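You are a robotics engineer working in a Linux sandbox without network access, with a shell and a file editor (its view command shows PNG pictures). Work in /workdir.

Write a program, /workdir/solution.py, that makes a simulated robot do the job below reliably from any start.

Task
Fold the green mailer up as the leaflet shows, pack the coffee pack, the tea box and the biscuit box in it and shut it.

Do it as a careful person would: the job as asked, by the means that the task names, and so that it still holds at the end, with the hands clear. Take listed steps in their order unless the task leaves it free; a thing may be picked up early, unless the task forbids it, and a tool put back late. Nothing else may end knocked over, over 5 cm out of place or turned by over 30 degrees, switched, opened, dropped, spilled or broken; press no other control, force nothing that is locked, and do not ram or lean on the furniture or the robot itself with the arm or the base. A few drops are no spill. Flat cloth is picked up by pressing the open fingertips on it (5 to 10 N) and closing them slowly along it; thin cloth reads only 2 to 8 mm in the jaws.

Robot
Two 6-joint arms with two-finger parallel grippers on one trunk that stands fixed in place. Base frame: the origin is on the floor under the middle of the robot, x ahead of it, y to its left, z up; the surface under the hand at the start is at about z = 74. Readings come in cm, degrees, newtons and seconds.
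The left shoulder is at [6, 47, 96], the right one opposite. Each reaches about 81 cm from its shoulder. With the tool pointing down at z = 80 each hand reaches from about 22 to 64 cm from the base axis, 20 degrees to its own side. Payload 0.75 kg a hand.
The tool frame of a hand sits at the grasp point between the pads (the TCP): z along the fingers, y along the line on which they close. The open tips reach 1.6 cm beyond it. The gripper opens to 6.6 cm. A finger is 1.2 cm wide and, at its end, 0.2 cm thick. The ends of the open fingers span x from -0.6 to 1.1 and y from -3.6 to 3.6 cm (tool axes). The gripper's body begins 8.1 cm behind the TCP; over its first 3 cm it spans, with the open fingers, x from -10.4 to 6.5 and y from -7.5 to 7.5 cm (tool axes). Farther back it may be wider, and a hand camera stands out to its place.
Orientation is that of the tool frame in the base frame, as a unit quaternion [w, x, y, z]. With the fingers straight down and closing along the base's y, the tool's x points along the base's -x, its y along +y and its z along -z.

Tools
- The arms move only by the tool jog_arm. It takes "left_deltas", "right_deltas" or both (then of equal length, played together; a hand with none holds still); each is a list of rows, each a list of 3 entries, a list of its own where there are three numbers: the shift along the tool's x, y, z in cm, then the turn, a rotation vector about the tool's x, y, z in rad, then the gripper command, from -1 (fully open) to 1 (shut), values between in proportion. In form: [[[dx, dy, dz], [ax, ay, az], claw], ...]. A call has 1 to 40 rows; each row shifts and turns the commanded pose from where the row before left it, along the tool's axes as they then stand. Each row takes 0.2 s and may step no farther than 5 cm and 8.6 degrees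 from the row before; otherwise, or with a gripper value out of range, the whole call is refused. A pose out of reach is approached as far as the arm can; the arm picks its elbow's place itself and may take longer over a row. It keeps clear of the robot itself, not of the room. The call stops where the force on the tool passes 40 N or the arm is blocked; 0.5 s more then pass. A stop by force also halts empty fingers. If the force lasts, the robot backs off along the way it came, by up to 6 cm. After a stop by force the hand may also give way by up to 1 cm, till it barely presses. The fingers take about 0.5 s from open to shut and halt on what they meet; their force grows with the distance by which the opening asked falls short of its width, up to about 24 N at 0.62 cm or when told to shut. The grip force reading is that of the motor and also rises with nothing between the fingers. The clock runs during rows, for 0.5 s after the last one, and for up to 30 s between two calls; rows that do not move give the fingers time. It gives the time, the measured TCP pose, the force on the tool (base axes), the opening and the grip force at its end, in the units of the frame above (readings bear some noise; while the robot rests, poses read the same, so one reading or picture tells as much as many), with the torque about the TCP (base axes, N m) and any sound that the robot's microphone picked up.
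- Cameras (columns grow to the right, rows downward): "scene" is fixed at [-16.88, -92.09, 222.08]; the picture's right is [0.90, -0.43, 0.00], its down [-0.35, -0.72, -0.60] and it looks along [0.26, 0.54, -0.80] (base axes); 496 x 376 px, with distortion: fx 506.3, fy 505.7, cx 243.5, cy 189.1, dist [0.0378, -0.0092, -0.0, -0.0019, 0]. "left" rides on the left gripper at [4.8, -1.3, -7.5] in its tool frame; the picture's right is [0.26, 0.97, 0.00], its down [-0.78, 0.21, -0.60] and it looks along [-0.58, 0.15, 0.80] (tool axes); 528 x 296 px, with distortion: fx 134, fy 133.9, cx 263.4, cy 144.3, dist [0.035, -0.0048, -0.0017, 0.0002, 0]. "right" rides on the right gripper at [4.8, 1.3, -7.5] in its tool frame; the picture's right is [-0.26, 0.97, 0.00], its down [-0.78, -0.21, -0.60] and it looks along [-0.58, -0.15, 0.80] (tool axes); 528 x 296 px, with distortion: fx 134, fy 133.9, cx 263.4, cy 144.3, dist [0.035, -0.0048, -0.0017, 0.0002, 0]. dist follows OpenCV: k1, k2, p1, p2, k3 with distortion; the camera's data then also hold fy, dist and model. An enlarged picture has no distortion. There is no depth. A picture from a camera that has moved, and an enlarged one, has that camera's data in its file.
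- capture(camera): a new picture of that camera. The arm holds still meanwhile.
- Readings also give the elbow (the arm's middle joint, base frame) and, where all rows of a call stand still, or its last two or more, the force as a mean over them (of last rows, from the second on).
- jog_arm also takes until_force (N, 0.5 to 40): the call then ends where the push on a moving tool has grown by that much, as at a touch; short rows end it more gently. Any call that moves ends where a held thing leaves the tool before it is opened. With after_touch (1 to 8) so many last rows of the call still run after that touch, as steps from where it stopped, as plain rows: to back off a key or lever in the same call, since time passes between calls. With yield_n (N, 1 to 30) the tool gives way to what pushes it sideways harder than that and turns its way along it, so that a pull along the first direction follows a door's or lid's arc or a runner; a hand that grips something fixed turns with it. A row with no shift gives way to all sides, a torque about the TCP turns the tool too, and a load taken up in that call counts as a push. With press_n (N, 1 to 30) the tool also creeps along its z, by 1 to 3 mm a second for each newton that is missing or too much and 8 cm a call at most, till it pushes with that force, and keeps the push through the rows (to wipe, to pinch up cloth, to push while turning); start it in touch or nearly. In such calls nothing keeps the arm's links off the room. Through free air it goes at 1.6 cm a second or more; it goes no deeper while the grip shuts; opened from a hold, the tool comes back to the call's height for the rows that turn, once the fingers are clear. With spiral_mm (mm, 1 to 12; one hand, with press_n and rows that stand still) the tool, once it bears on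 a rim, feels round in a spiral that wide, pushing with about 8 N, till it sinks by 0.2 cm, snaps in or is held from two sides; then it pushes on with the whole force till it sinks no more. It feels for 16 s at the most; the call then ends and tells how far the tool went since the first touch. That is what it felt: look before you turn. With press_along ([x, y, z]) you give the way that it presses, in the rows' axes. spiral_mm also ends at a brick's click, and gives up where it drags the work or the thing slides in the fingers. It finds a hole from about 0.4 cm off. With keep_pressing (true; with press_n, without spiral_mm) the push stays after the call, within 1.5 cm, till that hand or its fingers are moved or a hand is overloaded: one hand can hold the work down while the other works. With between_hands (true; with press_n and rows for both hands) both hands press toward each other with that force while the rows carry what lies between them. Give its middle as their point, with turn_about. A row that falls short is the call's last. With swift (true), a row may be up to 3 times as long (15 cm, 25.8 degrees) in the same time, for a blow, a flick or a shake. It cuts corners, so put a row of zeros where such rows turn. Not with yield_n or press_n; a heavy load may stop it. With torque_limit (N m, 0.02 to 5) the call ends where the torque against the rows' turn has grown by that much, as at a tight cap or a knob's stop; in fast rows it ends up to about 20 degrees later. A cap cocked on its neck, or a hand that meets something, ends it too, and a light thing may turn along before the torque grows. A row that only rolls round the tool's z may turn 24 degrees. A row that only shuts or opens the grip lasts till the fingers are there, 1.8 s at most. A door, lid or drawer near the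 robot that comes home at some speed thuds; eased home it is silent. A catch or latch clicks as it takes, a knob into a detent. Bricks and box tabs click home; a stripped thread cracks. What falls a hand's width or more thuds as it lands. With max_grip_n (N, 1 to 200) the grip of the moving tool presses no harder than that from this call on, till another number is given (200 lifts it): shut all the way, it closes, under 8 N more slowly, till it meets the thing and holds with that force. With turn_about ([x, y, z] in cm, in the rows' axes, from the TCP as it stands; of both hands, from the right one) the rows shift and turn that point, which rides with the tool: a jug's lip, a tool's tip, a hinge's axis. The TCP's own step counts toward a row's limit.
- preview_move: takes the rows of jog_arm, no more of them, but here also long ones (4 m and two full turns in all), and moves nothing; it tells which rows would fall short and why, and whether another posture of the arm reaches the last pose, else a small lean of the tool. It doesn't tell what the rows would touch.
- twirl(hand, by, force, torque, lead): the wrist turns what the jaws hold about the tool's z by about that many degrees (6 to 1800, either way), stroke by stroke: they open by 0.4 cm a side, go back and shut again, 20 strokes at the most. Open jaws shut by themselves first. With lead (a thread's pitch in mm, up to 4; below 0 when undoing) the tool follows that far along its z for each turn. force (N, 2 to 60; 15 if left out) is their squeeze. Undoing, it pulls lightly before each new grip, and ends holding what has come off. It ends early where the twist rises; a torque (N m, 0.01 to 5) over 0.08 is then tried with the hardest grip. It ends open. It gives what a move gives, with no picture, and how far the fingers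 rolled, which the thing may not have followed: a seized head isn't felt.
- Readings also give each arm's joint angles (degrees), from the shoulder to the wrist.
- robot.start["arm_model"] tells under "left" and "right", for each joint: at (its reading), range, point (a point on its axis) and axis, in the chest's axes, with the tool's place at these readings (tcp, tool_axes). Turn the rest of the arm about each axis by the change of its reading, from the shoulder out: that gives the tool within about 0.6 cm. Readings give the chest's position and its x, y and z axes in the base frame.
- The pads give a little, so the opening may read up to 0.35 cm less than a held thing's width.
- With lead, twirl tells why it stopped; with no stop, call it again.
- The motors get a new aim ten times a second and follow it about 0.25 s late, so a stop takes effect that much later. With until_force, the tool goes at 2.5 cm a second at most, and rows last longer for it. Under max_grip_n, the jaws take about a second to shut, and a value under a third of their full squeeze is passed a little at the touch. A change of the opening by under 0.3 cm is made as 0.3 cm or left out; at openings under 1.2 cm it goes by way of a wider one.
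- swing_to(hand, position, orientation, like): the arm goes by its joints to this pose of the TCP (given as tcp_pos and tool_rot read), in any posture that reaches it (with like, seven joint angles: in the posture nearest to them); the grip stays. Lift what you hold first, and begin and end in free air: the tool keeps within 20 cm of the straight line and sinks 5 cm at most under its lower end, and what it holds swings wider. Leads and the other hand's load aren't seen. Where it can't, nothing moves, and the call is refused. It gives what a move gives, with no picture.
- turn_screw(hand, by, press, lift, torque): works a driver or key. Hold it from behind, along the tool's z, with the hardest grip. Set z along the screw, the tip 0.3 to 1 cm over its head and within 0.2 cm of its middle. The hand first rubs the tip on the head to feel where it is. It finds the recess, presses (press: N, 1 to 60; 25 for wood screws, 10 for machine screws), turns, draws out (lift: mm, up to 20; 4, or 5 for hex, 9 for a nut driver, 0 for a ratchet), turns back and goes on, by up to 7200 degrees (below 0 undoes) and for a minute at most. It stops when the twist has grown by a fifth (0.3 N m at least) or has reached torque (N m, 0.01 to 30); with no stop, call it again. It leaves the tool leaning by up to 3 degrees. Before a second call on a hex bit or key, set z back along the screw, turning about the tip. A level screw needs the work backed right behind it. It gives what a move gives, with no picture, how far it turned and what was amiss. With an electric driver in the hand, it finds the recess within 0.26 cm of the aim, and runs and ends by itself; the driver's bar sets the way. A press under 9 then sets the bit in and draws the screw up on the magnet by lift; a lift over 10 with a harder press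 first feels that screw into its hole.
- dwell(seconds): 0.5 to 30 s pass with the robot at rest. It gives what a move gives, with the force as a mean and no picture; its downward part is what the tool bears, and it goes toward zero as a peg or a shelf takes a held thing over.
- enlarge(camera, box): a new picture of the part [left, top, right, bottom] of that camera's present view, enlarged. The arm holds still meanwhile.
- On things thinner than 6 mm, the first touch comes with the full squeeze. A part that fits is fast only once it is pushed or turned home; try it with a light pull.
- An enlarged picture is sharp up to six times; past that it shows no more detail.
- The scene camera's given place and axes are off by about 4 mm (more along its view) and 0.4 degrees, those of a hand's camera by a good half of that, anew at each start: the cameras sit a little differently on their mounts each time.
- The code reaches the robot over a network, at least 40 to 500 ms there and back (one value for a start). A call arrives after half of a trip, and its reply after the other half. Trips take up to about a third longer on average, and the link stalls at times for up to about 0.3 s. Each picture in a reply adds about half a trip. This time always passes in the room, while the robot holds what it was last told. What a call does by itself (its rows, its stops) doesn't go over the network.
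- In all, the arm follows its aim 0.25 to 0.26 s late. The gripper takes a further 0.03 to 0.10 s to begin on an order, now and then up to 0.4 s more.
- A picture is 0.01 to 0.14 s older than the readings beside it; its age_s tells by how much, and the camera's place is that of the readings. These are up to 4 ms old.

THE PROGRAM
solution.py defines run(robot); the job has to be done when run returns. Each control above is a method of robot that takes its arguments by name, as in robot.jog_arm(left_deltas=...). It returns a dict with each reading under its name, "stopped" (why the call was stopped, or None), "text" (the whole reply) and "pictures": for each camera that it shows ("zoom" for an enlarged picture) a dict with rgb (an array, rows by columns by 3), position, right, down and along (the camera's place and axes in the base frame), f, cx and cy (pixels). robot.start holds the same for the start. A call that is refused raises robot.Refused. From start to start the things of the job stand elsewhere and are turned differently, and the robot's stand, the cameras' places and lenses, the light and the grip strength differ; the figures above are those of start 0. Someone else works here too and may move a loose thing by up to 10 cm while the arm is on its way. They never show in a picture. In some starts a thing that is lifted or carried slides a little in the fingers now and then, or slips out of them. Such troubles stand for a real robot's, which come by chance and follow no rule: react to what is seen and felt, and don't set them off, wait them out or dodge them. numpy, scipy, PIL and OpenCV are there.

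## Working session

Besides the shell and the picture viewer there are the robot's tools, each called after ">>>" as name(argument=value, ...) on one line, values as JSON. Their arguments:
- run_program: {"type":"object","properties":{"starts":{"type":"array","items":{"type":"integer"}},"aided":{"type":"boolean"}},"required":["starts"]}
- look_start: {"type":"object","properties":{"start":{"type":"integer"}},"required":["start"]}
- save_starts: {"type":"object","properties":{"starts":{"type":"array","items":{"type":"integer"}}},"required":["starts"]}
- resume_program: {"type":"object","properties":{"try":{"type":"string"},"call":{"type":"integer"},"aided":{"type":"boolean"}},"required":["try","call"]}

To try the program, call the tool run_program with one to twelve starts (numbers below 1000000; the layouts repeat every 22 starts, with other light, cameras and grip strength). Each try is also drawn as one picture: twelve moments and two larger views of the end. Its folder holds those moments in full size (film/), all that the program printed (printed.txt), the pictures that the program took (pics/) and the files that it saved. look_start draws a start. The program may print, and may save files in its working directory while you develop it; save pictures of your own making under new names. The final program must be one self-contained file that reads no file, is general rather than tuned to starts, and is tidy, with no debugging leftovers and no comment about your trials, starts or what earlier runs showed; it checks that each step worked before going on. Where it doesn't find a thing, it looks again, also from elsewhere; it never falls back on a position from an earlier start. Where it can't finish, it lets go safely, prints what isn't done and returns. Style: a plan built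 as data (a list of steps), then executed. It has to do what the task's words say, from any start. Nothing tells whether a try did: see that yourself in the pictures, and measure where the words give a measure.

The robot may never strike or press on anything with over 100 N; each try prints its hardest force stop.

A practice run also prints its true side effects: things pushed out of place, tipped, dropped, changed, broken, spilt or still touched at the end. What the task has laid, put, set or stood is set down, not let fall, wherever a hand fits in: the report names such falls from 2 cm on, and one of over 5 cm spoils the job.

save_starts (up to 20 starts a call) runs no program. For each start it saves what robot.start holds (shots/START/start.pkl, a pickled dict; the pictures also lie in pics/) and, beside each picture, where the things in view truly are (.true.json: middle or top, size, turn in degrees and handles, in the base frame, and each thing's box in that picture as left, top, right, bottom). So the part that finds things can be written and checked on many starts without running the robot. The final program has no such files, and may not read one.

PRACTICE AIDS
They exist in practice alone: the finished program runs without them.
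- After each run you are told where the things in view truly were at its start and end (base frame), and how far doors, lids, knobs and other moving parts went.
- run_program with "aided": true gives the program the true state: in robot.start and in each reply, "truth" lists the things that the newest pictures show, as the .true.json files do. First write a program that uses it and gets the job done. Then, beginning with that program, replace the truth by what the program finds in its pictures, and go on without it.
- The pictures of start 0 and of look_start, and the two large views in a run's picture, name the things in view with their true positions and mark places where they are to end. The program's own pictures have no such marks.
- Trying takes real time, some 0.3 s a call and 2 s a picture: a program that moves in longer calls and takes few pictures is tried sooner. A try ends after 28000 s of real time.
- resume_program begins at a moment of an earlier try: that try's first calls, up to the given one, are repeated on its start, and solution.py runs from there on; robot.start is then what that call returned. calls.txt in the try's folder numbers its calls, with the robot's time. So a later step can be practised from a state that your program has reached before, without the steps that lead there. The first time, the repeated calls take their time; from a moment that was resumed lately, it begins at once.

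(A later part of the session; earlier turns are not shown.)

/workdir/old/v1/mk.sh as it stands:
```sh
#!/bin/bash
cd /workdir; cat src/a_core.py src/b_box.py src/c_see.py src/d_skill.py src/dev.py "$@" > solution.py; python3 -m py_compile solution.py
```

View /workdir/v/a.png

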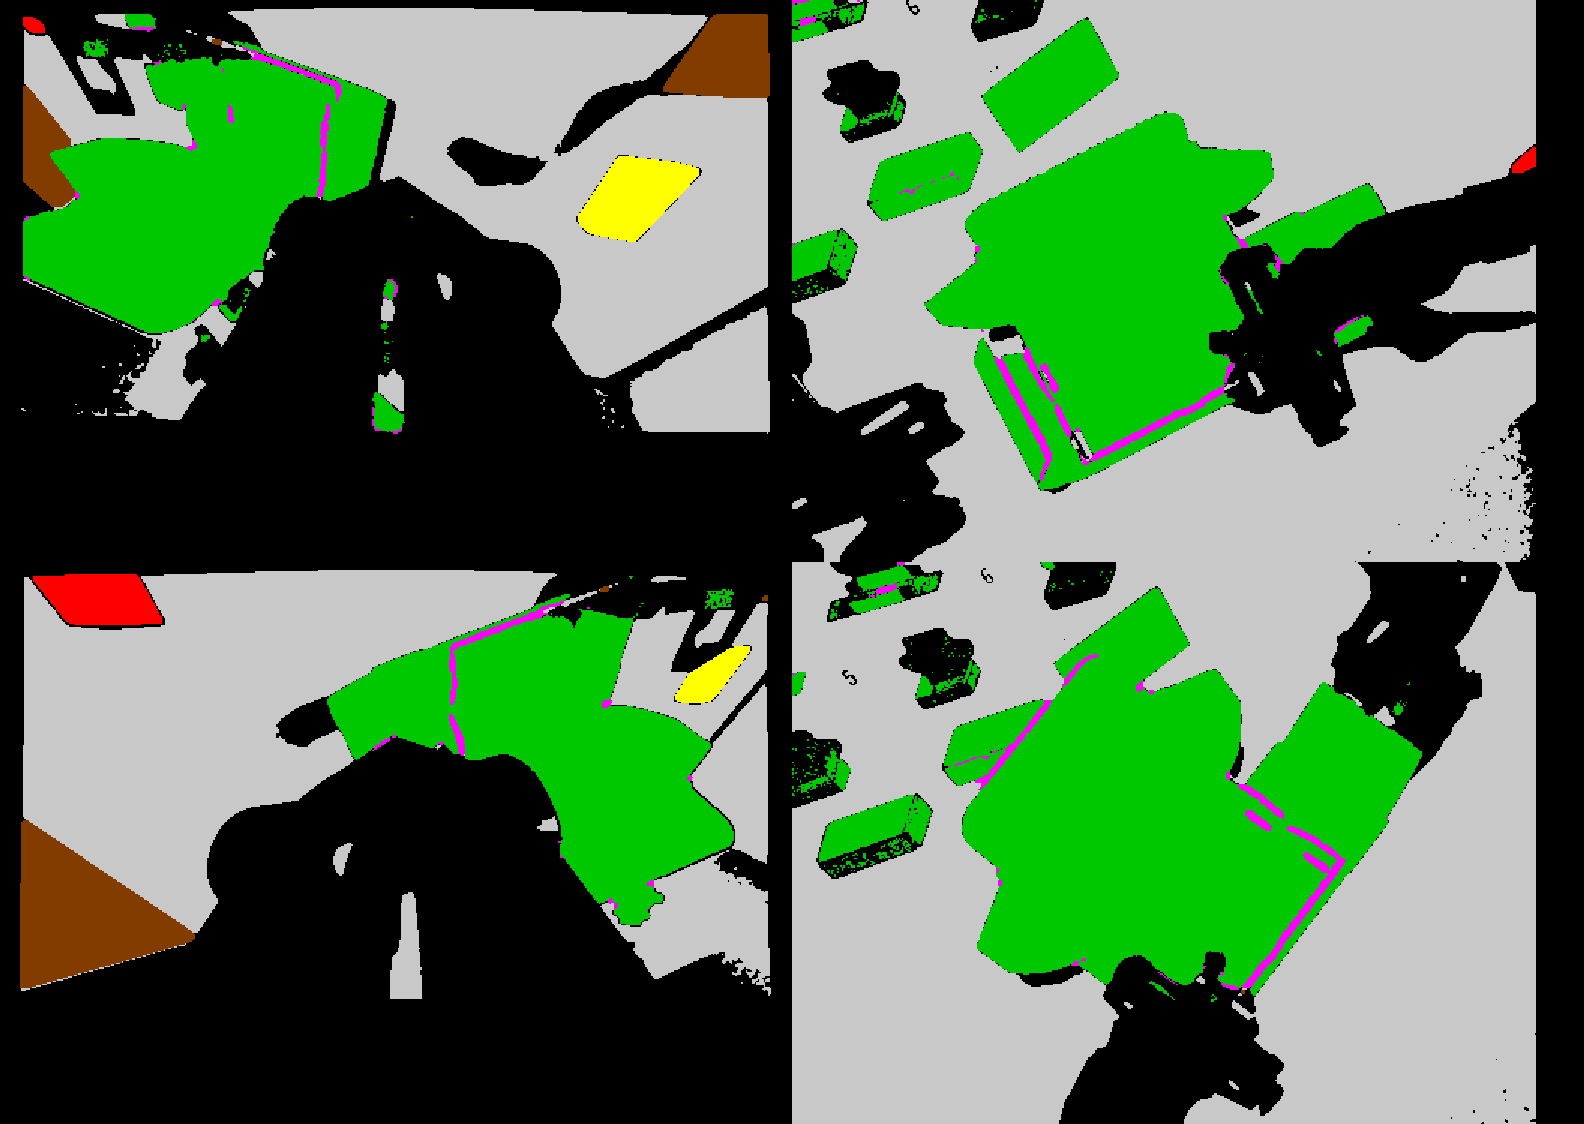

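```bash
cd /workdir && ls && wc -l src/*.py && cat mk.sh rs.sh lg.sh && cat src/a_core.py
```

```text
__pycache__
dry.py
e.py
e_bw.py
env.py
ev.py
fr3.py
gd.py
last.sh
lg.sh
lib.py
lk.py
mk.sh
mont.py
o1.txt
o2.txt
old
pics
plan.py
rs.sh
runs
shots
show.sh
solution.py
src
start0
sub.py
t1.py
t2.py
t3.py
v
viz.py
  384 src/a_core.py
  163 src/b_box.py
  336 src/c_see.py
  297 src/d_skill.py
  117 src/dev.py
  200 src/e_fold.py
  261 src/f_pack.py
  128 src/g_plan.py
 1886 total
#!/bin/bash
# mk.sh [python lines for the dev build]; mk.sh final
cd /workdir; cat src/[a-g]_*.py > solution.py
if [ "$1" != final ]; then cat src/dev.py >> solution.py; for l in "$@"; do echo "$l" >> solution.py; done; fi
python3 -m py_compile solution.py
#!/bin/bash
# rs.sh run call [python lines]
cd /workdir; r=$(ls -d runs/$1*); n=$(printf %03d $2); shift; shift
./mk.sh "DEV.resume='/workdir/$r/state_$n.pkl'" "$@"
#!/bin/bash
cd /workdir; for r in $(ls -d runs/[0-9]* | tail -n ${1:-1}); do echo "== $r"; cut -c1-${2:-200} $r/log.txt; done
"""Folds a roll-end mailer from its flat blank, packs three goods in it and shuts it.

Lengths are in cm and angles in degrees. The box frame has its origin on the table under the
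middle of the mailer's floor: u runs toward the lid, v to the left, w up.
"""
import re
from collections import Counter, namedtuple
from itertools import product

import cv2
import numpy as np
from scipy.ndimage import map_coordinates
from scipy.optimize import least_squares
from scipy.spatial import ConvexHull
from scipy.spatial.distance import cdist
from scipy.spatial.transform import Rotation

TABLE = 74.0
HANDS = ('left', 'right')
SIDE = {'left': 1, 'right': -1}
OTHER = {'left': 'right', 'right': 'left'}
OPEN, SHUT = -1.0, 1.0
X, Y, Z = np.eye(3)


class Trouble(Exception):
    """A step did not go as planned."""


# ---------------------------------------------------------------- geometry

def vec(*a):
    return np.array(a, float)


def unit(v):
    return np.asarray(v, float) / np.linalg.norm(v)


def cos(deg):
    return np.cos(np.radians(deg))


def sin(deg):
    return np.sin(np.radians(deg))


def turn(axis, deg):
    """Matrix of a turn about an axis."""
    return cv2.Rodrigues(unit(axis) * np.radians(deg))[0]


def turn_by(degs):
    """Matrix of a rotation vector given in degrees."""
    return cv2.Rodrigues(np.radians(np.asarray(degs, float)))[0]


def rotvec(R):
    return Rotation.from_matrix(R).as_rotvec()


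def lean(toward, deg, spin=0.0):
    """Fingers down, the wrist leaning by deg toward an azimuth, then rolled by spin.

    With no spin the jaws close level and the hand's camera is on the lower side."""
    d = vec(cos(toward), sin(toward), 0)
    z = -d * sin(deg) - Z * cos(deg)
    x = d * cos(deg) - Z * sin(deg)
    return np.column_stack([x, np.cross(z, x), z]) @ turn(Z, spin)


DOWN = lean(180, 0)


def tilt(toward_u, toward_v, roll=0.0):
    """Fingers down, rolled about the upright, then with the wrist leaning toward u and v.

    With no roll the jaws close along v and the hand's camera is on the side of -u."""
    return turn_by([-toward_v, toward_u, 0]) @ turn(Z, roll) @ DOWN


def mirrored(hand, R):
    """Tool axes given for the left hand, for either hand."""
    m = np.diag([1.0, SIDE[hand], 1.0])
    return m @ R @ m


# push is the force, in newtons and base axes, that the fingertips are to exert on what they touch.
Pose = namedtuple('Pose', 'p R grip push', defaults=[np.zeros(3)])


def backed(pose, by):
    """The pose drawn back along the fingers."""
    return pose._replace(p=pose.p - by * pose.R[:, 2], push=np.zeros(3))


def shifted(pose, by):
    return pose._replace(p=pose.p + by, push=np.zeros(3))


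def jaw_gap(grip):
    return 3.3 * (1 - grip)


def fingertip(grip=SHUT, finger=0):
    return vec(0.2, finger * (jaw_gap(grip) / 2 + 0.1), 1.6)


def grip_for(gap):
    return float(np.clip(1 - gap / 3.3, OPEN, SHUT))


# ---------------------------------------------------------------- arms

class Arm:
    """Kinematics of one arm, with the errors that part its true pose from its readings."""

    UPPER, FORE, HAND, CRANK = 30.59, 30.0, 20.0, 11.31
    LOW = vec(-170, -100, 5, -170, -100, -172)
    HIGH = vec(170, 68, 172, 170, 122, 172)
    TOOL = np.array([[0, 0, 1.0], [0, 1, 0], [-1, 0, 0]])
    GIVE = vec(0.38, 0.2, 0.2, 0.45, 0.3, 0.8)  # degrees for one N m
    # Spread of the errors: joint zeros, stand's tilt, stand's place, camera's turn, camera's place.
    SPREAD = vec(1, 1.2, 1.2, 3, 2.5, 2.5, .3, .3, .3, .3, .15, .25, .25, .25, .22, .15, .25)

    def __init__(self, name):
        self.name = name
        self.mirror = np.diag([1.0, -SIDE[name], 1.0])
        self.shoulder = vec(6, 47 * SIDE[name], 96)
        self.errors = np.zeros(17)
        self.lag = Lag()

    def links(self, q):
        """Elbow, wrist, tool place and tool axes for joint angles."""
        rise, dip = 90 - q[1] - self.CRANK, q[1] + q[2] - 90
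        out = vec(cos(q[0]), sin(q[0]), 0)
        elbow = self.UPPER * (out * cos(rise) + Z * sin(rise))
        wrist = elbow + self.FORE * (out * cos(dip) - Z * sin(dip))
        R = turn(Z, q[0]) @ turn(Y, dip) @ turn(X, q[3]) @ turn(Y, q[4]) @ turn(X, q[5]) @ self.TOOL
        m, s = self.mirror, self.shoulder
        return s + m @ elbow, s + m @ wrist, s + m @ (wrist + self.HAND * R[:, 2]), m @ R @ m

    def read_pose(self, q):
        return self.links(q)[2:]

    def true_pose(self, q, errors=None):
        e = self.errors if errors is None else errors
        p, R = self.read_pose(q + e[:6])
        tilt = turn_by([e[6], e[7], 0])
        return self.shoulder + tilt @ (p - self.shoulder) + e[8:11], tilt @ R

    def joints_for(self, p, R, near=None, bend=0):
        """The readings at which the tool truly has this pose; None if there are none."""
        e, m = self.errors, self.mirror
        tilt = turn_by([e[6], e[7], 0]).T
        R = m @ tilt @ R @ m
        d = m @ tilt @ (p - e[8:11] - self.shoulder) - self.HAND * R[:, 2]
        reach, far = np.hypot(d[0], d[1]), np.linalg.norm(d)
        if far > self.UPPER + self.FORE - 0.1:
            return None
        swing = np.degrees(np.arctan2(d[1], d[0]))
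        rise = np.degrees(np.arctan2(d[2], reach)
                          + np.arccos((self.UPPER ** 2 + far ** 2 - self.FORE ** 2) / (2 * self.UPPER * far)))
        dip = np.degrees(np.arctan2(self.UPPER * sin(rise) - d[2], reach - self.UPPER * cos(rise)))
        M = (turn(Z, swing) @ turn(Y, dip)).T @ R @ self.TOOL.T
        a, b, c = np.degrees([np.arctan2(M[1, 0], -M[2, 0]), np.arccos(np.clip(M[0, 0], -1, 1)),
                              np.arctan2(M[0, 1], M[0, 2])])
        wrists = [vec(a, b, c), vec(a % 360 - 180, -b, c % 360 - 180)]
        if bend:
            wrist = wrists[bend < 0]
        elif near is None:
            wrist = min(wrists, key=lambda w: abs(w[0]))
        else:
            wrists = [w + 360 * np.round((near[3:] - w) / 360) for w in wrists]
            wrist = min(wrists, key=lambda w: np.abs(w - near[3:]).sum())
        shoulder = 90 - rise - self.CRANK
        q = np.r_[swing, shoulder, dip + 90 - shoulder, wrist] - e[:6]
        return q if (q > self.LOW).all() and (q < self.HIGH).all() else None

    def has_play(self, pose):
        """Whether a pose is reached with every joint well inside its range."""
        q = self.joints_for(pose.p, pose.R)
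        return q is not None and np.minimum(q - self.LOW, self.HIGH - q).min() > 8

    def strain(self, q, push):
        """How far the joints' aim must lie beyond q for the fingertips to exert a force."""
        if not push.any():
            return np.zeros(6)
        work = [push @ (p + R @ fingertip()) for p, R in map(self.read_pose, [q, *(q + 0.01 * np.eye(6))])]
        return self.GIVE * (np.array(work[1:]) - work[0]) / np.radians(0.01) / 100

    def load(self, q):
        """Rough share of its full weight that each joint bears."""
        dip = q[1] + q[2] - 90
        hand = self.mirror @ self.links(q)[3][:, 2]
        out, across = vec(cos(q[0]), sin(q[0]), 0), vec(-sin(q[0]), cos(q[0]), 0)
        elbow = 0.75 * cos(dip) + 0.25 * hand @ out
        return vec(0, 0.55 * sin(q[1] + self.CRANK) + 0.5 * elbow, elbow,
                   hand @ across * cos(dip), hand @ out * cos(q[3]), 0)


class Lag:
    """How far each joint comes to rest off its aim, by its load and the way it last went."""

    GUESS = np.array([[0, 0, -.15, 0], [.1, .5, -.5, -.5], [0, 0, -.45, 0],
                      [0, 0, -.2, 0], [0, 0, -.2, 0], [0, 0, -.3, 0]])
    TRUST = vec(0.3, 0.15, 0.5, 0.5)

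    def __init__(self):
        self.weight = np.tile(np.diag(self.TRUST), (6, 1, 1))
        self.moment = self.GUESS * self.TRUST
        self.gain = self.GUESS.copy()

    @staticmethod
    def terms(load, way):
        return np.column_stack([np.ones(6), load, way, way * load])

    def expect(self, load, way):
        return (self.terms(load, way) * self.gain).sum(1)

    def learn(self, load, way, found):
        t = self.terms(load, way)
        self.weight += t[:, :, None] * t[:, None, :]
        self.moment += t * found[:, None]
        self.gain = np.linalg.solve(self.weight, self.moment[:, :, None])[:, :, 0]


class Rig:
    """Moves the hands along true paths, making up for the arms' errors and friction."""

    ROWS = 40

    def __init__(self, robot):
        self.robot = robot
        self.arms = {h: Arm(h) for h in HANDS}
        self.now = robot.start
        self.aim, self.goal, self.push, self.way, self.turned_at = {}, {}, {}, {}, {}
        self.grip = {h: OPEN for h in HANDS}
        self.astray = set()
        self.clicks = 0
        for h in HANDS:
            self.adopt(h)

    def call(self, name, **args):
        try:
            reply = getattr(self.robot, name)(**args)
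        except self.robot.Refused as refusal:
            raise Trouble(f'{name} was refused: {refusal}') from None
        if 'left_joint angles' in reply:
            self.now = reply
        self.clicks += sum(line.count('click') for line in reply['text'].splitlines() if line.startswith('heard'))
        return reply

    def wait(self, seconds):
        self.call('dwell', seconds=seconds)

    def joints(self, hand):
        return np.delete(np.array(self.now[hand + '_joint angles'], float), 2)

    def pose(self, hand):
        """Where the tool truly is."""
        return Pose(*self.arms[hand].true_pose(self.joints(hand)), self.grip[hand])

    def tip(self, hand, finger=0):
        pose = self.pose(hand)
        return pose.p + pose.R @ fingertip(pose.grip, finger)

    def target(self, hand):
        """Where the tool was last sent."""
        return Pose(*self.arms[hand].true_pose(self.goal[hand]), self.grip[hand])

    def gap(self, hand):
        return self.now[hand + '_grip_width']

    def adopt(self, hand):
        """Takes the pose that is read, less its sag, as the pose that is commanded."""
        arm, q = self.arms[hand], self.joints(hand)
        self.aim[hand], self.goal[hand] = arm.read_pose(q - 0.8 * arm.lag.expect(arm.load(q), np.zeros(6))), q
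        self.push[hand], self.way[hand], self.turned_at[hand] = np.zeros(3), np.zeros(6), q
        self.astray.add(hand)

    def swing(self, hand, q):
        """Sends an arm through free air by an absolute command, so that its aim is known exactly."""
        p, R = self.arms[hand].read_pose(q)
        reply = self.call('swing_to', hand=hand, position=p.tolist(), like=np.insert(q, 2, 0).tolist(),
                          orientation=np.roll(Rotation.from_matrix(R).as_quat(), 1).tolist())
        self.adopt(hand)
        if reply['stopped']:
            raise Trouble(f"the {hand} arm was stopped: {reply['stopped']}")
        self.aim[hand], self.goal[hand] = (p, R), q
        self.astray.discard(hand)

    def solve(self, hand, pose, near=None, bend=0):
        q = self.arms[hand].joints_for(pose.p, pose.R, near, bend)
        if q is None:
            raise Trouble(f'the {hand} hand cannot reach {np.round(pose.p)}')
        return q

    def line(self, hand, q0, end, count):
        """Joint angles at so many even steps of the straight way to a pose."""
        p0, R0 = self.arms[hand].true_pose(q0)
        spin, qs = np.degrees(rotvec(R0.T @ end.R)), [q0]
        for t in np.linspace(0, 1, count + 1)[1:]:
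            qs.append(self.solve(hand, Pose(p0 + (end.p - p0) * t, R0 @ turn_by(spin * t), end.grip), qs[-1]))
        return qs

    def rows_for(self, hand, qs, step, turn_step):
        """How many rows a way needs that is given by evenly spaced joint angles."""
        poses = [self.arms[hand].read_pose(q) for q in qs]
        return (len(qs) - 1) * max(max(np.linalg.norm(p1 - p) / step,
                                       np.degrees(np.linalg.norm(rotvec(R.T @ R1))) / turn_step,
                                       np.abs(q1 - q).max() / 12)
                                   for (p, R), (p1, R1), q, q1 in zip(poses, poses[1:], qs, qs[1:]))

    def move(self, paths, step=3.0, turn_step=6.0, rest=0, **options):
        """Takes each hand through its poses in straight lines, the hands keeping pace."""
        paths = {h: [w] if isinstance(w, Pose) else list(w) for h, w in paths.items()}
        tracks = {h: [(self.goal[h], self.grip[h], self.push[h])] for h in paths}
        for i in range(max(map(len, paths.values()))):
            ends = {h: w[min(i, len(w) - 1)] for h, w in paths.items()}
            count = max(max(self.rows_for(h, self.line(h, tracks[h][-1][0], end, 6), step, turn_step),
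                            np.linalg.norm(end.push - tracks[h][-1][2]) / 4, 1) for h, end in ends.items())
            count = int(np.ceil(count - 1e-3))
            for h, end in ends.items():
                q0, _, push0 = tracks[h][-1]
                pushes = np.linspace(push0, end.push, count + 1)
                tracks[h] += [(q, end.grip, push) for q, push in zip(self.line(h, q0, end, count), pushes)][1:]
        self.play({h: t[1:] + t[-1:] * rest for h, t in tracks.items()}, **options)

    def steer(self, routes, grips, **options):
        """Takes each arm evenly through its sets of joint angles."""
        tracks = {h: [self.goal[h]] for h in routes}
        for i in range(max(map(len, routes.values()))):
            ends = {h: r[min(i, len(r) - 1)] for h, r in routes.items()}
            count = max(self.rows_for(h, np.linspace(tracks[h][-1], q, 13), 3.5, 7.0) for h, q in ends.items())
            for h, q in ends.items():
                tracks[h] += list(np.linspace(tracks[h][-1], q, int(count) + 2)[1:])
        self.play({h: [(q, grips[h], np.zeros(3)) for q in t[1:] + t[-1:]] for h, t in tracks.items()}, **options)

    def row(self, hand, goal, grip, push):
        """The row that takes a hand's joints on to their goal."""
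        arm = self.arms[hand]
        q = goal + arm.strain(goal, push)
        went = q - self.turned_at[hand]
        moved = np.abs(went) > 0.1
        self.way[hand] = np.where(moved, np.sign(went), self.way[hand])
        self.turned_at[hand] = q - np.clip(went, -0.1, 0.1)
        p0, R0 = self.aim[hand]
        p, R = arm.read_pose(q - arm.lag.expect(arm.load(q), self.way[hand]))
        shift, spin = R0.T @ (p - p0), rotvec(R0.T @ R)
        shift *= min(1, 4.95 / (np.linalg.norm(shift) + 1e-9))
        spin *= min(1, np.radians(8.5) / (np.linalg.norm(spin) + 1e-9))
        self.aim[hand] = p0 + R0 @ shift, R0 @ turn_by(np.degrees(spin))
        self.goal[hand], self.grip[hand], self.push[hand] = goal, grip, push
        return [shift.tolist(), spin.tolist(), float(grip)]

    def play(self, tracks, carrying=False, **options):
        """Sends the tracks as rows.

        Card that slips off a fingertip does not end them, and a push that comes out too hard is eased."""
        length, first, stops, ease = len(next(iter(tracks.values()))), 0, 0, 1.0
        while first < length:
            rows = {h + '_deltas': [self.row(h, q, grip, ease * push) for q, grip, push in t[first:first + self.ROWS]]
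                    for h, t in tracks.items()}
            stopped = self.call('jog_arm', **rows, **options)['stopped']
            if not stopped:
                first += self.ROWS
                continue
            row, stops = re.search(r'row (\d+)', stopped), stops + 1
            first = min(first + (int(row[1]) - 1 if row else 0), length - 1)
            for h in HANDS:
                self.grip[h] = tracks.setdefault(h, [(self.goal[h], self.grip[h], self.push[h])] * length)[first][1]
                self.adopt(h)
            hardest = max(np.linalg.norm(t[first][2]) for h, t in tracks.items() if OTHER[h] + ' hand)' not in stopped)
            if 'force on the tool' in stopped and ease * hardest > 15:
                ease *= 0.7
            elif 'left the tool' not in stopped or carrying or stops > 8:
                raise Trouble(f'an arm was stopped: {stopped}')

    def learn(self, hand):
        """Notes how far a hand at rest in free air is off its aim."""
        arm, goal = self.arms[hand], self.goal[hand]
        load, way = arm.load(goal), self.way[hand]
        arm.lag.learn(load, way, self.joints(hand) - goal + arm.lag.expect(load, way))
```

```bash
cd /workdir && cat src/b_box.py
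```

```text
# ---------------------------------------------------------------- the mailer

CARD = 0.3
Panel = namedtuple('Panel', 'parent pivot axis outline')


def blank_panels():
    """The panels of the flat blank, each with the crease on which it hangs."""
    def both(half):
        return np.array(half + [(u, -v) for u, v in half[::-1]])

    notch = [(-12.45 + 1.07 * cos(a), 1.07 * sin(a)) for a in (15, 45, 70, 90)]
    corner = [(27.75 + 2.3 * sin(a), 6.45 + 2.3 * cos(a)) for a in (0, 22, 45, 68, 90)]
    ear = np.array([(6.45, 10.02), (6.47, 15.33), (6.87, 15.7), (10.65, 15.7), (11.95, 13.2), (12.13, 10.02)])
    wing = np.array([(12.65, 9.25), (12.82, 10.08), (13.25, 10.92), (14.02, 11.92), (14.8, 12.58),
                     (16.12, 13.58), (17.7, 14.55), (21.87, 14.55), (23.72, 9.25)])
    outer = np.array([(-6.28, 10.3), (-6.28, 16.65), (6.28, 16.65), (6.28, 10.3)])
    top = np.array([(-5.85, 16.65), (-5.83, 17.32), (5.83, 17.32), (5.85, 16.65)])
    inner = np.array([(-5.83, 17.32), (-5.58, 23.42), (5.58, 23.42), (5.83, 17.32)])
    panels = {
        'floor': Panel(None, None, None, both([(-6.15, 10.3), (6.15, 10.3)])),
        'front wall': Panel('floor', (-6.15, 0), Y, both(notch + [(-12.45, 10.02), (-6.15, 10.02)])),
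        'back wall': Panel('floor', (6.15, 0), -Y, both([(6.15, 10.02), (12.45, 10.02)])),
        'lid': Panel('back wall', (12.45, 0), -Y, both([(12.45, 9.25), (24.42, 9.25)])),
        'flap': Panel('lid', (24.42, 0), -Y, both([(24.42, 8.75)] + corner)),
    }
    for side, s in SIDE.items():
        panels[side + ' front ear'] = Panel('front wall', (0, s * 10.0), s * X, ear * (-1, s))
        panels[side + ' back ear'] = Panel('back wall', (0, s * 10.0), s * X, ear * (1, s))
        panels[side + ' wing'] = Panel('lid', (0, s * 9.18), s * X, wing * (1, s))
        panels[side + ' outer wall'] = Panel('floor', (0, s * 10.32), s * X, outer * (1, s))
        panels[side + ' wall top'] = Panel(side + ' outer wall', (0, s * 16.62), s * X, top * (1, s))
        panels[side + ' inner wall'] = Panel(side + ' wall top', (0, s * 17.32), s * X, inner * (1, s))
    return panels


PANELS = blank_panels()
FOLDS = [name for name in PANELS if name != 'floor' and 'top' not in name]  # a wall's top bends as its inner wall does
HULLS = {name: ConvexHull(panel.outline).equations for name, panel in PANELS.items()}


class Thing:
    """Something that lies at a place: x, y and the turn of its u axis."""

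    def __init__(self, place, height=TABLE):
        self.place = np.array(place, float)
        self.origin, self.R = vec(place[0], place[1], height), turn(Z, place[2])

    def point(self, *uvw):
        return self.origin + self.R @ vec(*uvw)

    def local(self, p):
        return (p - self.origin) @ self.R

    def pose(self, uvw, R, grip=SHUT, finger=0, push=(0, 0, 0)):
        """The tool pose that puts a fingertip at a point; point, axes and push in the thing's frame.

        finger is 1 or -1 for the finger on that side of the tool's y, 0 for the middle."""
        R = self.R @ R
        return Pose(self.point(*uvw) - R @ fingertip(grip, finger), R, grip, self.R @ vec(*push))

    def on_the_way(self, place, count):
        """The thing at so many even steps of its way to a place."""
        return [self.at(p) for p in np.linspace(self.place, place, count + 1)[1:]]


class Mailer(Thing):
    """Where the mailer lies and how far each of its creases is folded."""

    name, base = 'mailer', 0.0

    def __init__(self, place, folds=None):
        super().__init__(place)
        self.folds = {**dict.fromkeys(FOLDS, 0.0), **(folds or {})}
        self.frames = {'floor': (self.R, self.origin)}
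        for name, panel in list(PANELS.items())[1:]:
            R = turn(panel.axis, self.folds[name.replace('wall top', 'inner wall')])
            pivot = vec(*panel.pivot, CARD / 2)
            R0, t0 = self.frames[panel.parent]
            self.frames[name] = R0 @ R, t0 + R0 @ (pivot - R @ pivot)

    def at(self, place):
        return Mailer(place, self.folds)

    def but(self, folds):
        return Mailer(self.place, {**self.folds, **folds})

    def spot(self, panel, u, v, inward=0.0):
        """Where a point of the flat blank has got to, in the box frame."""
        R, t = self.frames[panel]
        return self.local(t + R @ vec(u, v, CARD / 2 + inward))

    def axes(self, panel):
        """How a panel has turned, in the box frame."""
        return self.R.T @ self.frames[panel][0]

    def faces(self):
        return [t + PANELS[name].outline @ R[:, :2].T + R[:, 2] * CARD / 2 for name, (R, t) in self.frames.items()]

    def distance(self, points):
        """How far each point is from the nearest panel."""
        nearest = np.inf
        for name, (R, t) in self.frames.items():
            p, hull = (points - t) @ R, HULLS[name]
            beside = np.maximum((p[:, :2] @ hull[:, :2].T + hull[:, 2]).max(1), 0)
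            nearest = np.minimum(nearest, np.hypot(beside, p[:, 2] - CARD / 2))
        return nearest


SIZES = {'tea box': (8.5, 5.0, 3.0), 'biscuit box': (9.0, 4.8, 2.6), 'coffee pack': (8.8, 5.2, 3.2)}


class Good(Thing):
    """One of the goods, with its length along u; base is the height of its bottom over the table."""

    def __init__(self, name, place, base=0.0, size=None):
        super().__init__(place, TABLE + base)
        self.name, self.base, self.size = name, base, vec(*(SIZES[name] if size is None else size))

    def at(self, place, base=None):
        return Good(self.name, place, self.base if base is None else base, self.size)

    def corners(self):
        return self.origin + (np.array(list(product((-0.5, 0.5), (-0.5, 0.5), (0, 1)))) * self.size) @ self.R.T

    def faces(self):
        return [self.corners()]

    def distance(self, points):
        beyond = np.abs(self.local(points) - Z * self.size / 2) - self.size / 2
        return np.linalg.norm(np.maximum(beyond, 0), axis=1)


# ---------------------------------------------------------------- room to move

def hand_points(grip):
    """Points on the hull of a hand, in its tool frame."""
    half = jaw_gap(grip) / 2
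    finger = [(0.2, 0.1, 1.6), *product((-1.3, 1.2), (0, 1.3), [-1]), *product((-2.3, 1.6), (0, 2.6), [-3.5]),
              *product((-2.9, 2.6), (0, 2.6), [-6])]
    return np.array([(x, s * (half + y), z) for x, y, z in finger for s in (1, -1)]
                    + list(product((-1.8, 1.8), np.linspace(-7.5, 7.5, 7), (-8.1, -10.3)))
                    + list(product((4, 6.5), (-2.5, 0, 2.5), (-7.3, -9.7)))
                    + list(product((-11.4, -8.5, -5.5), (-2.2, 2.2), (-8.4, -12)))
                    + list(product((-2.6, 2.6), (-2.6, 2.6), (-13, -16, -19, -22))))


def arm_points(arm, q, grip):
    """Points on the hull of a hand and its forearm, in the base frame."""
    p, R = arm.true_pose(q)
    elbow, wrist = arm.links(q + arm.errors[:6])[:2]
    forearm = np.linspace(wrist, elbow, 8)[:, None] + 3.2 * np.vstack([np.eye(3), -np.eye(3)])
    return np.vstack([p + hand_points(grip) @ R.T, forearm.reshape(-1, 3)])


def room_distance(points):
    """How far each point is from the table, the robot's base plate, the leaflet and the side wall."""
    x, y, z = points.T
    plate = np.hypot(np.maximum(x - 17.2, 0), np.maximum(z - 84.2, 0)) + np.minimum(np.maximum(x - 17.2, z - 84.2), 0)
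    leaflet = 0.83 * (62 + 0.68 * (z - TABLE) - x)
    return np.minimum.reduce([z - TABLE, plate, leaflet, 60 - y])
```

```bash
cd /workdir && cat src/c_see.py
```

```text
# ---------------------------------------------------------------- pictures

def hues(rgb):
    """Redness, blueness and brightness of a picture, as logarithms that are zero for the table."""
    r, g, b = np.moveaxis(rgb[::4, ::4], -1, 0)
    beige = rgb[::4, ::4][(b > 0.6 * r) & (b < r) & (r > 0.93 * g) & (r < 1.25 * g) & (g > 60)]
    table = np.median(beige / beige[:, 1:2], 0) * np.percentile(beige[:, 1], 70) if len(beige) else vec(170, 160, 145)
    red, green, blue = np.moveaxis(np.log((cv2.GaussianBlur(rgb, (0, 0), 0.7) + 10) / (table + 10)), -1, 0)
    return red - green, blue - green, green


def is_green(rgb):
    return rgb[..., 1] - np.maximum(rgb[..., 0], rgb[..., 2]) > 0.11 * (rgb[..., 1] + 12)


def blobs(mask):
    """The mask without its specks, each of its patches filled up to its hull."""
    mask = cv2.morphologyEx(np.uint8(mask), cv2.MORPH_OPEN, np.ones((3, 3)))
    mask = cv2.morphologyEx(mask, cv2.MORPH_CLOSE, np.ones((5, 5)))
    for outline in cv2.findContours(mask, cv2.RETR_EXTERNAL, cv2.CHAIN_APPROX_SIMPLE)[0]:
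        cv2.fillConvexPoly(mask, cv2.convexHull(outline), 1)
    return mask > 0


def sort_colours(rgb):
    """For each pixel, whether it shows the mailer, one of its cut edges, one of the goods, or something pale."""
    red, blue, light = hues(rgb)
    green = is_green(rgb) & (red < -0.13) & (light > -2.2)
    yellow = blobs((blue < -0.35) & (blue < -2.2 * red) & (red > -0.08)) & ~green
    scarlet = blobs((red > 0.38) & (blue > -0.3 * red)) & ~green & ~yellow
    fringed = cv2.dilate(np.uint8(yellow | scarlet), np.ones((3, 3))) > 0
    brown = blobs((red > 0.075 - 0.015 * light) & (blue > -2.2 * red) & ~fringed) & ~green & ~fringed
    pale = (light > -0.85) & ~(green | yellow | scarlet)
    bare = pale & (np.abs(red) < 0.1) & (np.abs(blue + 0.04) < 0.17) & ~brown
    tint = np.where(light > -1.7, np.clip(red, -0.35, 0), -0.35).astype(np.float32)
    cut = np.clip(cv2.morphologyEx(tint, cv2.MORPH_TOPHAT, np.ones((7, 7))) / 0.15 - 0.3, 0, 1)
    cut *= cv2.blur(np.float32(green), (9, 9)) > 0.3
    masks = {'mailer': green, 'tea box': yellow, 'biscuit box': scarlet, 'coffee pack': brown,
             'pale': pale, 'bare': bare, 'cut': cut}
    return {name: np.float32(mask) for name, mask in masks.items()}


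class View:
    """A picture, freed of distortion, with the place and axes (right, down, along) of its camera."""

    def __init__(self, picture, arm=None, q=None):
        self.focus = vec(picture['f'], picture.get('fy', picture['f']))
        self.centre = vec(picture['cx'], picture['cy'])
        self.rgb = np.asarray(picture['rgb'], np.float32)
        if picture.get('dist') is not None:
            lens = np.vstack([np.column_stack([np.diag(self.focus), self.centre]), Z])
            self.rgb = cv2.undistort(self.rgb, lens, np.array(picture['dist'], float))
        self.shows = sort_colours(self.rgb)
        self.given = (np.array(picture['position'], float),
                      np.column_stack([picture[k] for k in ('right', 'down', 'along')]).astype(float))
        self.arm, self.q, self.camera = arm, q, self.given
        if arm:
            p, R = arm.read_pose(q)
            self.mount = R.T @ (self.given[0] - p), R.T @ self.given[1]
            self.correct(arm.errors)

    def correct(self, errors):
        """Puts the camera where it truly is, by the errors of its arm or, if it is fixed, by its own."""
        if self.arm:
            p, R = self.arm.true_pose(self.q, errors)
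            self.camera = p + R @ (self.mount[0] + errors[14:17]), R @ turn_by(errors[11:14]) @ self.mount[1]
        else:
            self.camera = self.given[0] + errors[:3], turn_by(errors[3:]) @ self.given[1]
        return self

    def project(self, points):
        d = (points - self.camera[0]) @ self.camera[1]
        return d[..., :2] / np.maximum(d[..., 2:], 1e-3) * self.focus + self.centre

    def colours(self, pixels):
        """Colours at pixel positions; black outside the picture."""
        at = [pixels[..., 1], pixels[..., 0]]
        return np.stack([map_coordinates(self.rgb[..., c], at, order=1) for c in range(3)], -1)

    def evidence(self, thing):
        """For each pixel, how far it speaks for a thing (up to 1) or against it (-1).

        In the box there is no bare table: what is pale there is glare on the goods."""
        shows = self.shows
        if thing.name == 'mailer':
            return shows['mailer'] - shows['bare']
        against = np.max([shows[name] for name in ('mailer', 'bare', *SIZES)], 0)
        if thing.base:
            against = np.where(shows['pale'], -0.5, against)
        return np.where(shows[thing.name], 1, -against).astype(np.float32)

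    def cover(self, thing):
        """Mask of the pixels that a thing would cover."""
        mask = np.zeros(self.rgb.shape[:2], np.uint8)
        for face in thing.faces():
            d = (face - self.camera[0]) @ self.camera[1]
            ahead = d[:, 2] > 1
            if not ahead.all():
                cut = ahead != np.roll(ahead, -1)
                a, b = d[cut], np.roll(d, -1, 0)[cut]
                d = np.vstack([d[ahead], a + (b - a) * (1 - a[:, 2:]) / (b - a)[:, 2:]])
            if len(d):
                pixels = np.int32(16 * (d[:, :2] / d[:, 2:] * self.focus + self.centre))
                cv2.fillConvexPoly(mask, cv2.convexHull(pixels), 1, shift=4)
        return mask

    def pixel_size(self, thing):
        return np.linalg.norm(thing.origin - self.camera[0]) / self.focus[0]


def agreement(views, thing):
    """A function that tells by how many square cm the pictures bear out a guess at this thing."""
    pictures = [(view, view.evidence(thing), view.pixel_size(thing) ** 2) for view in views]

    def score(guess):
        masks = [view.cover(guess) for view, _, _ in pictures]
        return sum(cv2.mean(evidence, mask)[0] * cv2.countNonZero(mask) * area
                   for (_, evidence, area), mask in zip(pictures, masks))
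    return score


def likeness(views, thing):
    """From 0 to 1, how well the outline of a thing fits the pictures; 0 if they hardly show it."""
    right = wrong = 0.0
    for view in views:
        evidence, mask, size = view.evidence(thing), view.cover(thing), view.pixel_size(thing)
        gap = cv2.distanceTransform(1 - mask, cv2.DIST_L2, 3) * size
        right += (evidence[mask > 0] > 0).sum() * size ** 2
        wrong += ((evidence[mask > 0] < 0).sum() + (evidence[(gap > 0) & (gap < 2.5)] == 1).sum()) * size ** 2
    return right / (right + wrong) if right > 12 else 0.0


def climb(score, x, moves, scales):
    """Goes uphill by ever smaller moves."""
    best = score(x)
    for scale in scales:
        start = None
        while start is not x:
            start = x
            for move in (sign * scale * np.asarray(m) for m in moves for sign in (1, -1)):
                while (there := score(x + move)) > best + 1e-3:
                    x, best = x + move, there
    return x, best


def search(views, thing, xs, ys, yaws):
    """The thing at that one of all the given places which the pictures bear out best."""
    rng = np.random.default_rng(0)
    faces = thing.at((0, 0, 0)).faces()
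    sizes = np.array([np.sort(np.ptp(face, axis=0))[1:].prod() for face in faces])
    points = np.vstack([rng.dirichlet(np.full(len(face), 0.3), count) @ face
                        for face, count in zip(faces, np.int32(min(260 / sizes.sum(), 1) * sizes) + 1)])
    shifts = np.array(list(product(xs, ys, [0])), float)
    scores = np.zeros((len(yaws), len(shifts)))
    for view in views:
        evidence = np.pad(view.evidence(thing), 1)
        for i, yaw in enumerate(yaws):
            pixels = view.project(points @ turn(Z, yaw).T + shifts[:, None])
            column, row = np.int32(np.clip(pixels + 1.5, 0, np.array(evidence.shape[::-1]) - 1)).T
            scores[i] += evidence[row, column].sum(0)
    guesses = [thing.at((*shifts[j, :2], yaw)) for j, yaw in zip(scores.argmax(1), yaws)]
    return max(guesses, key=agreement(views, guesses[scores.max(1).argmax()]))


def fit_good(views, good):
    """Fits the place of one of the goods to pictures."""
    score = agreement(views, good)
    return good.at(climb(lambda x: score(good.at(x)), good.place, np.diag([1, 1, 10.0]), (1, 0.4, 0.15, 0.06))[0])


# ---------------------------------------------------------------- the mailer's edges

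EDGE_SPACING = 0.5


def panel_edges():
    """Points along the panels' outlines: panel number, place, outward direction, and whether no crease is there."""
    samples = []
    for i, (name, panel) in enumerate(PANELS.items()):
        middle = panel.outline.mean(0)
        joined = [HULLS[other] for other in PANELS if other == panel.parent or PANELS[other].parent == name]
        for a, b in zip(panel.outline, np.roll(panel.outline, -1, 0)):
            out = unit([b[1] - a[1], a[0] - b[0]])
            out *= np.sign(out @ (a - middle))
            count = max(1, int(np.linalg.norm(b - a) / EDGE_SPACING))
            for at in a + (b - a) * (np.arange(count)[:, None] + 0.5) / count:
                samples.append((i, (*at, 0), (*out, 0), min((hull @ (*at, 1)).max() for hull in joined) > 0.1))
    return map(np.array, zip(*samples))


EDGE_PANEL, EDGE_AT, EDGE_OUT, EDGE_CUT = panel_edges()
Match = namedtuple('Match', 'panel at pixel normal')


def placed(mailer, panel, at):
    """Points of the flat blank, carried along by their panels."""
    turns, shifts = map(np.array, zip(*mailer.frames.values()))
    return np.einsum('nij,nj->ni', turns[panel], at) + shifts[panel]


def meets_card(mailer, origin, rays):
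    """Whether each ray meets a panel."""
    meets = np.zeros(len(rays), bool)
    for name, (R, t) in mailer.frames.items():
        o, d, hull = (origin - t) @ R, rays @ R, HULLS[name]
        s = (CARD / 2 - o[2]) / np.where(np.abs(d[:, 2]) < 1e-9, 1e-9, d[:, 2])
        meets |= (s > 0) & (((o[:2] + s[:, None] * d[:, :2]) @ hull[:, :2].T + hull[:, 2]).max(1) < 0.1)
    return meets


def silhouette(view, mailer):
    """The edge points that stand out against the room: panel, place, pixel and outward normal."""
    origin, axes = view.camera
    middle = EDGE_AT + Z * CARD / 2
    points = placed(mailer, EDGE_PANEL, middle)
    out, along, up = (placed(mailer, EDGE_PANEL, middle + d) - points for d in (EDGE_OUT, np.cross(EDGE_OUT, Z), Z))
    rays = points - origin
    far = np.linalg.norm(rays, axis=1, keepdims=True)
    beside = np.cross(along, rays)
    beside *= np.sign((beside * out).sum(1, keepdims=True)) / np.linalg.norm(beside, axis=1, keepdims=True)
    free = rays @ axes[:, 2] > 0.4 * far[:, 0]
    for gap in (0.25, 0.25 + 2.5 * far / view.focus[0]):
        free &= ~meets_card(mailer, origin, rays + beside * gap)
    face = np.sign((beside * up).sum(1, keepdims=True)) * CARD / 2
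    points, at = (points + face * up)[free], (middle + face * Z)[free]
    pixel = view.project(points)
    run = view.project(points + 0.05 * along[free]) - pixel
    normal = run[:, ::-1] * (1, -1) / (np.linalg.norm(run, axis=1, keepdims=True) + 1e-9)
    normal *= np.sign(((view.project(points + 0.05 * beside[free]) - pixel) * normal).sum(1, keepdims=True))
    return Match(EDGE_PANEL[free], at, pixel, normal)


def match_edges(view, mailer, reach):
    """Finds where the green ends within so many pixels of the mailer's silhouette."""
    guess = silhouette(view, mailer)
    steps = np.arange(-reach - 3, reach + 3.01, 0.5)
    colours = view.colours(guess.pixel[:, None] + steps[None, :, None] * guess.normal[:, None])
    found, offsets = [], []
    for i, (g, c) in enumerate(zip(is_green(colours), colours)):
        ends = [k for k in np.flatnonzero(g[:-1] & ~g[1:]) if 6 <= k < len(g) - 7
                and g[k - 5:k].all() and not g[k + 2:k + 7].any() and c[k + 6].sum() > 1.25 * c[k - 5].sum()]
        if ends:
            k = min(ends, key=lambda k: abs(steps[k]))
            rise = c[k + 6] - c[k - 5]
            share = np.clip((c[k - 5:k + 7] - c[k - 5]) @ rise / (rise @ rise), 0, 1)
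            found.append(i)
            offsets.append(steps[k + 6] - 0.5 * (share.sum() - 0.5))
    panel, at, pixel, normal = (a[np.array(found, int)] for a in guess)
    return Match(panel, at, pixel + normal * np.reshape(offsets, (-1, 1)), normal)


def misfits(views, matches, mailer, scale):
    """How many pixels each matched edge point is off, with the weight of the large errors cut down."""
    errors = np.concatenate([((view.project(placed(mailer, m.panel, m.at)) - m.pixel) * m.normal).sum(1)
                             for view, m in zip(views, matches)])
    return np.sign(errors) * scale * np.sqrt(np.log1p((0.5 * errors / scale) ** 2))


def settle(views, start, spread, apply, reaches):
    """Fits numbers, known to lie near start, to the mailer's edges; apply makes a mailer of them."""
    def residuals(x):
        return np.r_[misfits(views, matches, apply(x), max(reach / 6, 0.3)), (x - start) / spread]

    x = start
    for reach in reaches:
        mailer = apply(x)
        matches = [match_edges(view, mailer, reach) for view in views]
        x = least_squares(residuals, x, method='lm', max_nfev=8 * len(x), xtol=1e-4, ftol=1e-4).x
    return x


def calibrate(arms, views, blank):
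    """Fits both arms' errors and the blank's place to the hands' pictures of the flat blank."""
    def apply(x):
        arms['left'].errors, arms['right'].errors = np.split(x[3:], 2)
        for view in views:
            view.correct(view.arm.errors)
        return blank.at(x[:3])

    start, spread = np.r_[blank.place, np.zeros(34)], np.r_[3, 3, 5, Arm.SPREAD, Arm.SPREAD]
    return apply(settle(views, start, spread, apply, (24, 18, 12, 6, 3, 2)))


def calibrate_scene(view, blank):
    """The errors of the fixed camera's place and turn, from its picture of the blank."""
    def apply(x):
        view.correct(x)
        return blank

    return settle([view], np.zeros(6), vec(0.6, 0.6, 0.6, 0.5, 0.5, 0.5), apply, (16, 8, 4, 2))


def cut_edge_support(views, mailer):
    """A function that tells how many cm of a guess's cut edges run along the tan lines in the pictures."""
    lines = [cv2.GaussianBlur(cv2.dilate(view.shows['cut'], np.ones((3, 3))), (0, 0), 0.25 / view.pixel_size(mailer))
             for view in views]

    def score(guess):
        points = placed(guess, EDGE_PANEL[EDGE_CUT], EDGE_AT[EDGE_CUT] + Z * CARD / 2)
        return EDGE_SPACING * sum(map_coordinates(line, view.project(points).T[::-1], order=1).sum()
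                                  for view, line in zip(views, lines))
    return score


def fit_mailer(views, expected, before, locked):
    """Fits the mailer's place, and those of its folds that are creased but not locked, to pictures.

    What they don't show stays as expected; what was to change may be anywhere on its way."""
    names = [name for name in FOLDS if name not in locked and (expected.folds[name] or before.folds[name])]
    start, old = (np.r_[box.place, [box.folds[name] for name in names]] for box in (expected, before))
    slack = np.r_[1, 1, 4, np.full(len(names), 6.0)] + np.abs(start - old) / 3
    basis = dict(zip(['x', 'y', 'yaw'] + names, np.diag([1, 1, 3] + [8.0] * len(names))))
    moves = list(basis.values())
    pairs = [basis[a] - basis[b] for a, b in zip(names, names[1:]) if (PANELS[a].axis == PANELS[b].axis).all()]
    areas, lines = agreement(views, expected), cut_edge_support(views, expected)

    def apply(x):
        return Mailer(x[:3], {**expected.folds, **dict(zip(names, x[3:]))})

    def score(x):
        guess = apply(x)
        return areas(guess) + lines(guess) - 3 * np.log1p(((x - start) / slack) ** 2).sum()

    def sweep(x):
        for i in range(3, len(x)):
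            angles = np.arange(min(start[i], old[i]) - 32, max(start[i], old[i]) + 33, 8)
            x = max([x] + [np.r_[x[:i], angle, x[i + 1:]] for angle in angles], key=score)
        return x

    firsts = np.linspace(start, old, 3 if np.abs(start - old).max() > 2 else 1)
    firsts = [*firsts, *(climb(score, x, moves[:3], [1])[0] for x in firsts)]
    x = max((climb(score, sweep(x), moves, [1]) for x in firsts), key=lambda found: found[1])[0]
    x = climb(score, sweep(x), moves + pairs, (1, 0.4))[0]
    return apply(settle(views, x, np.r_[1, 1, 3, np.full(len(names), 3.0)], apply, (5, 3, 2)))
```

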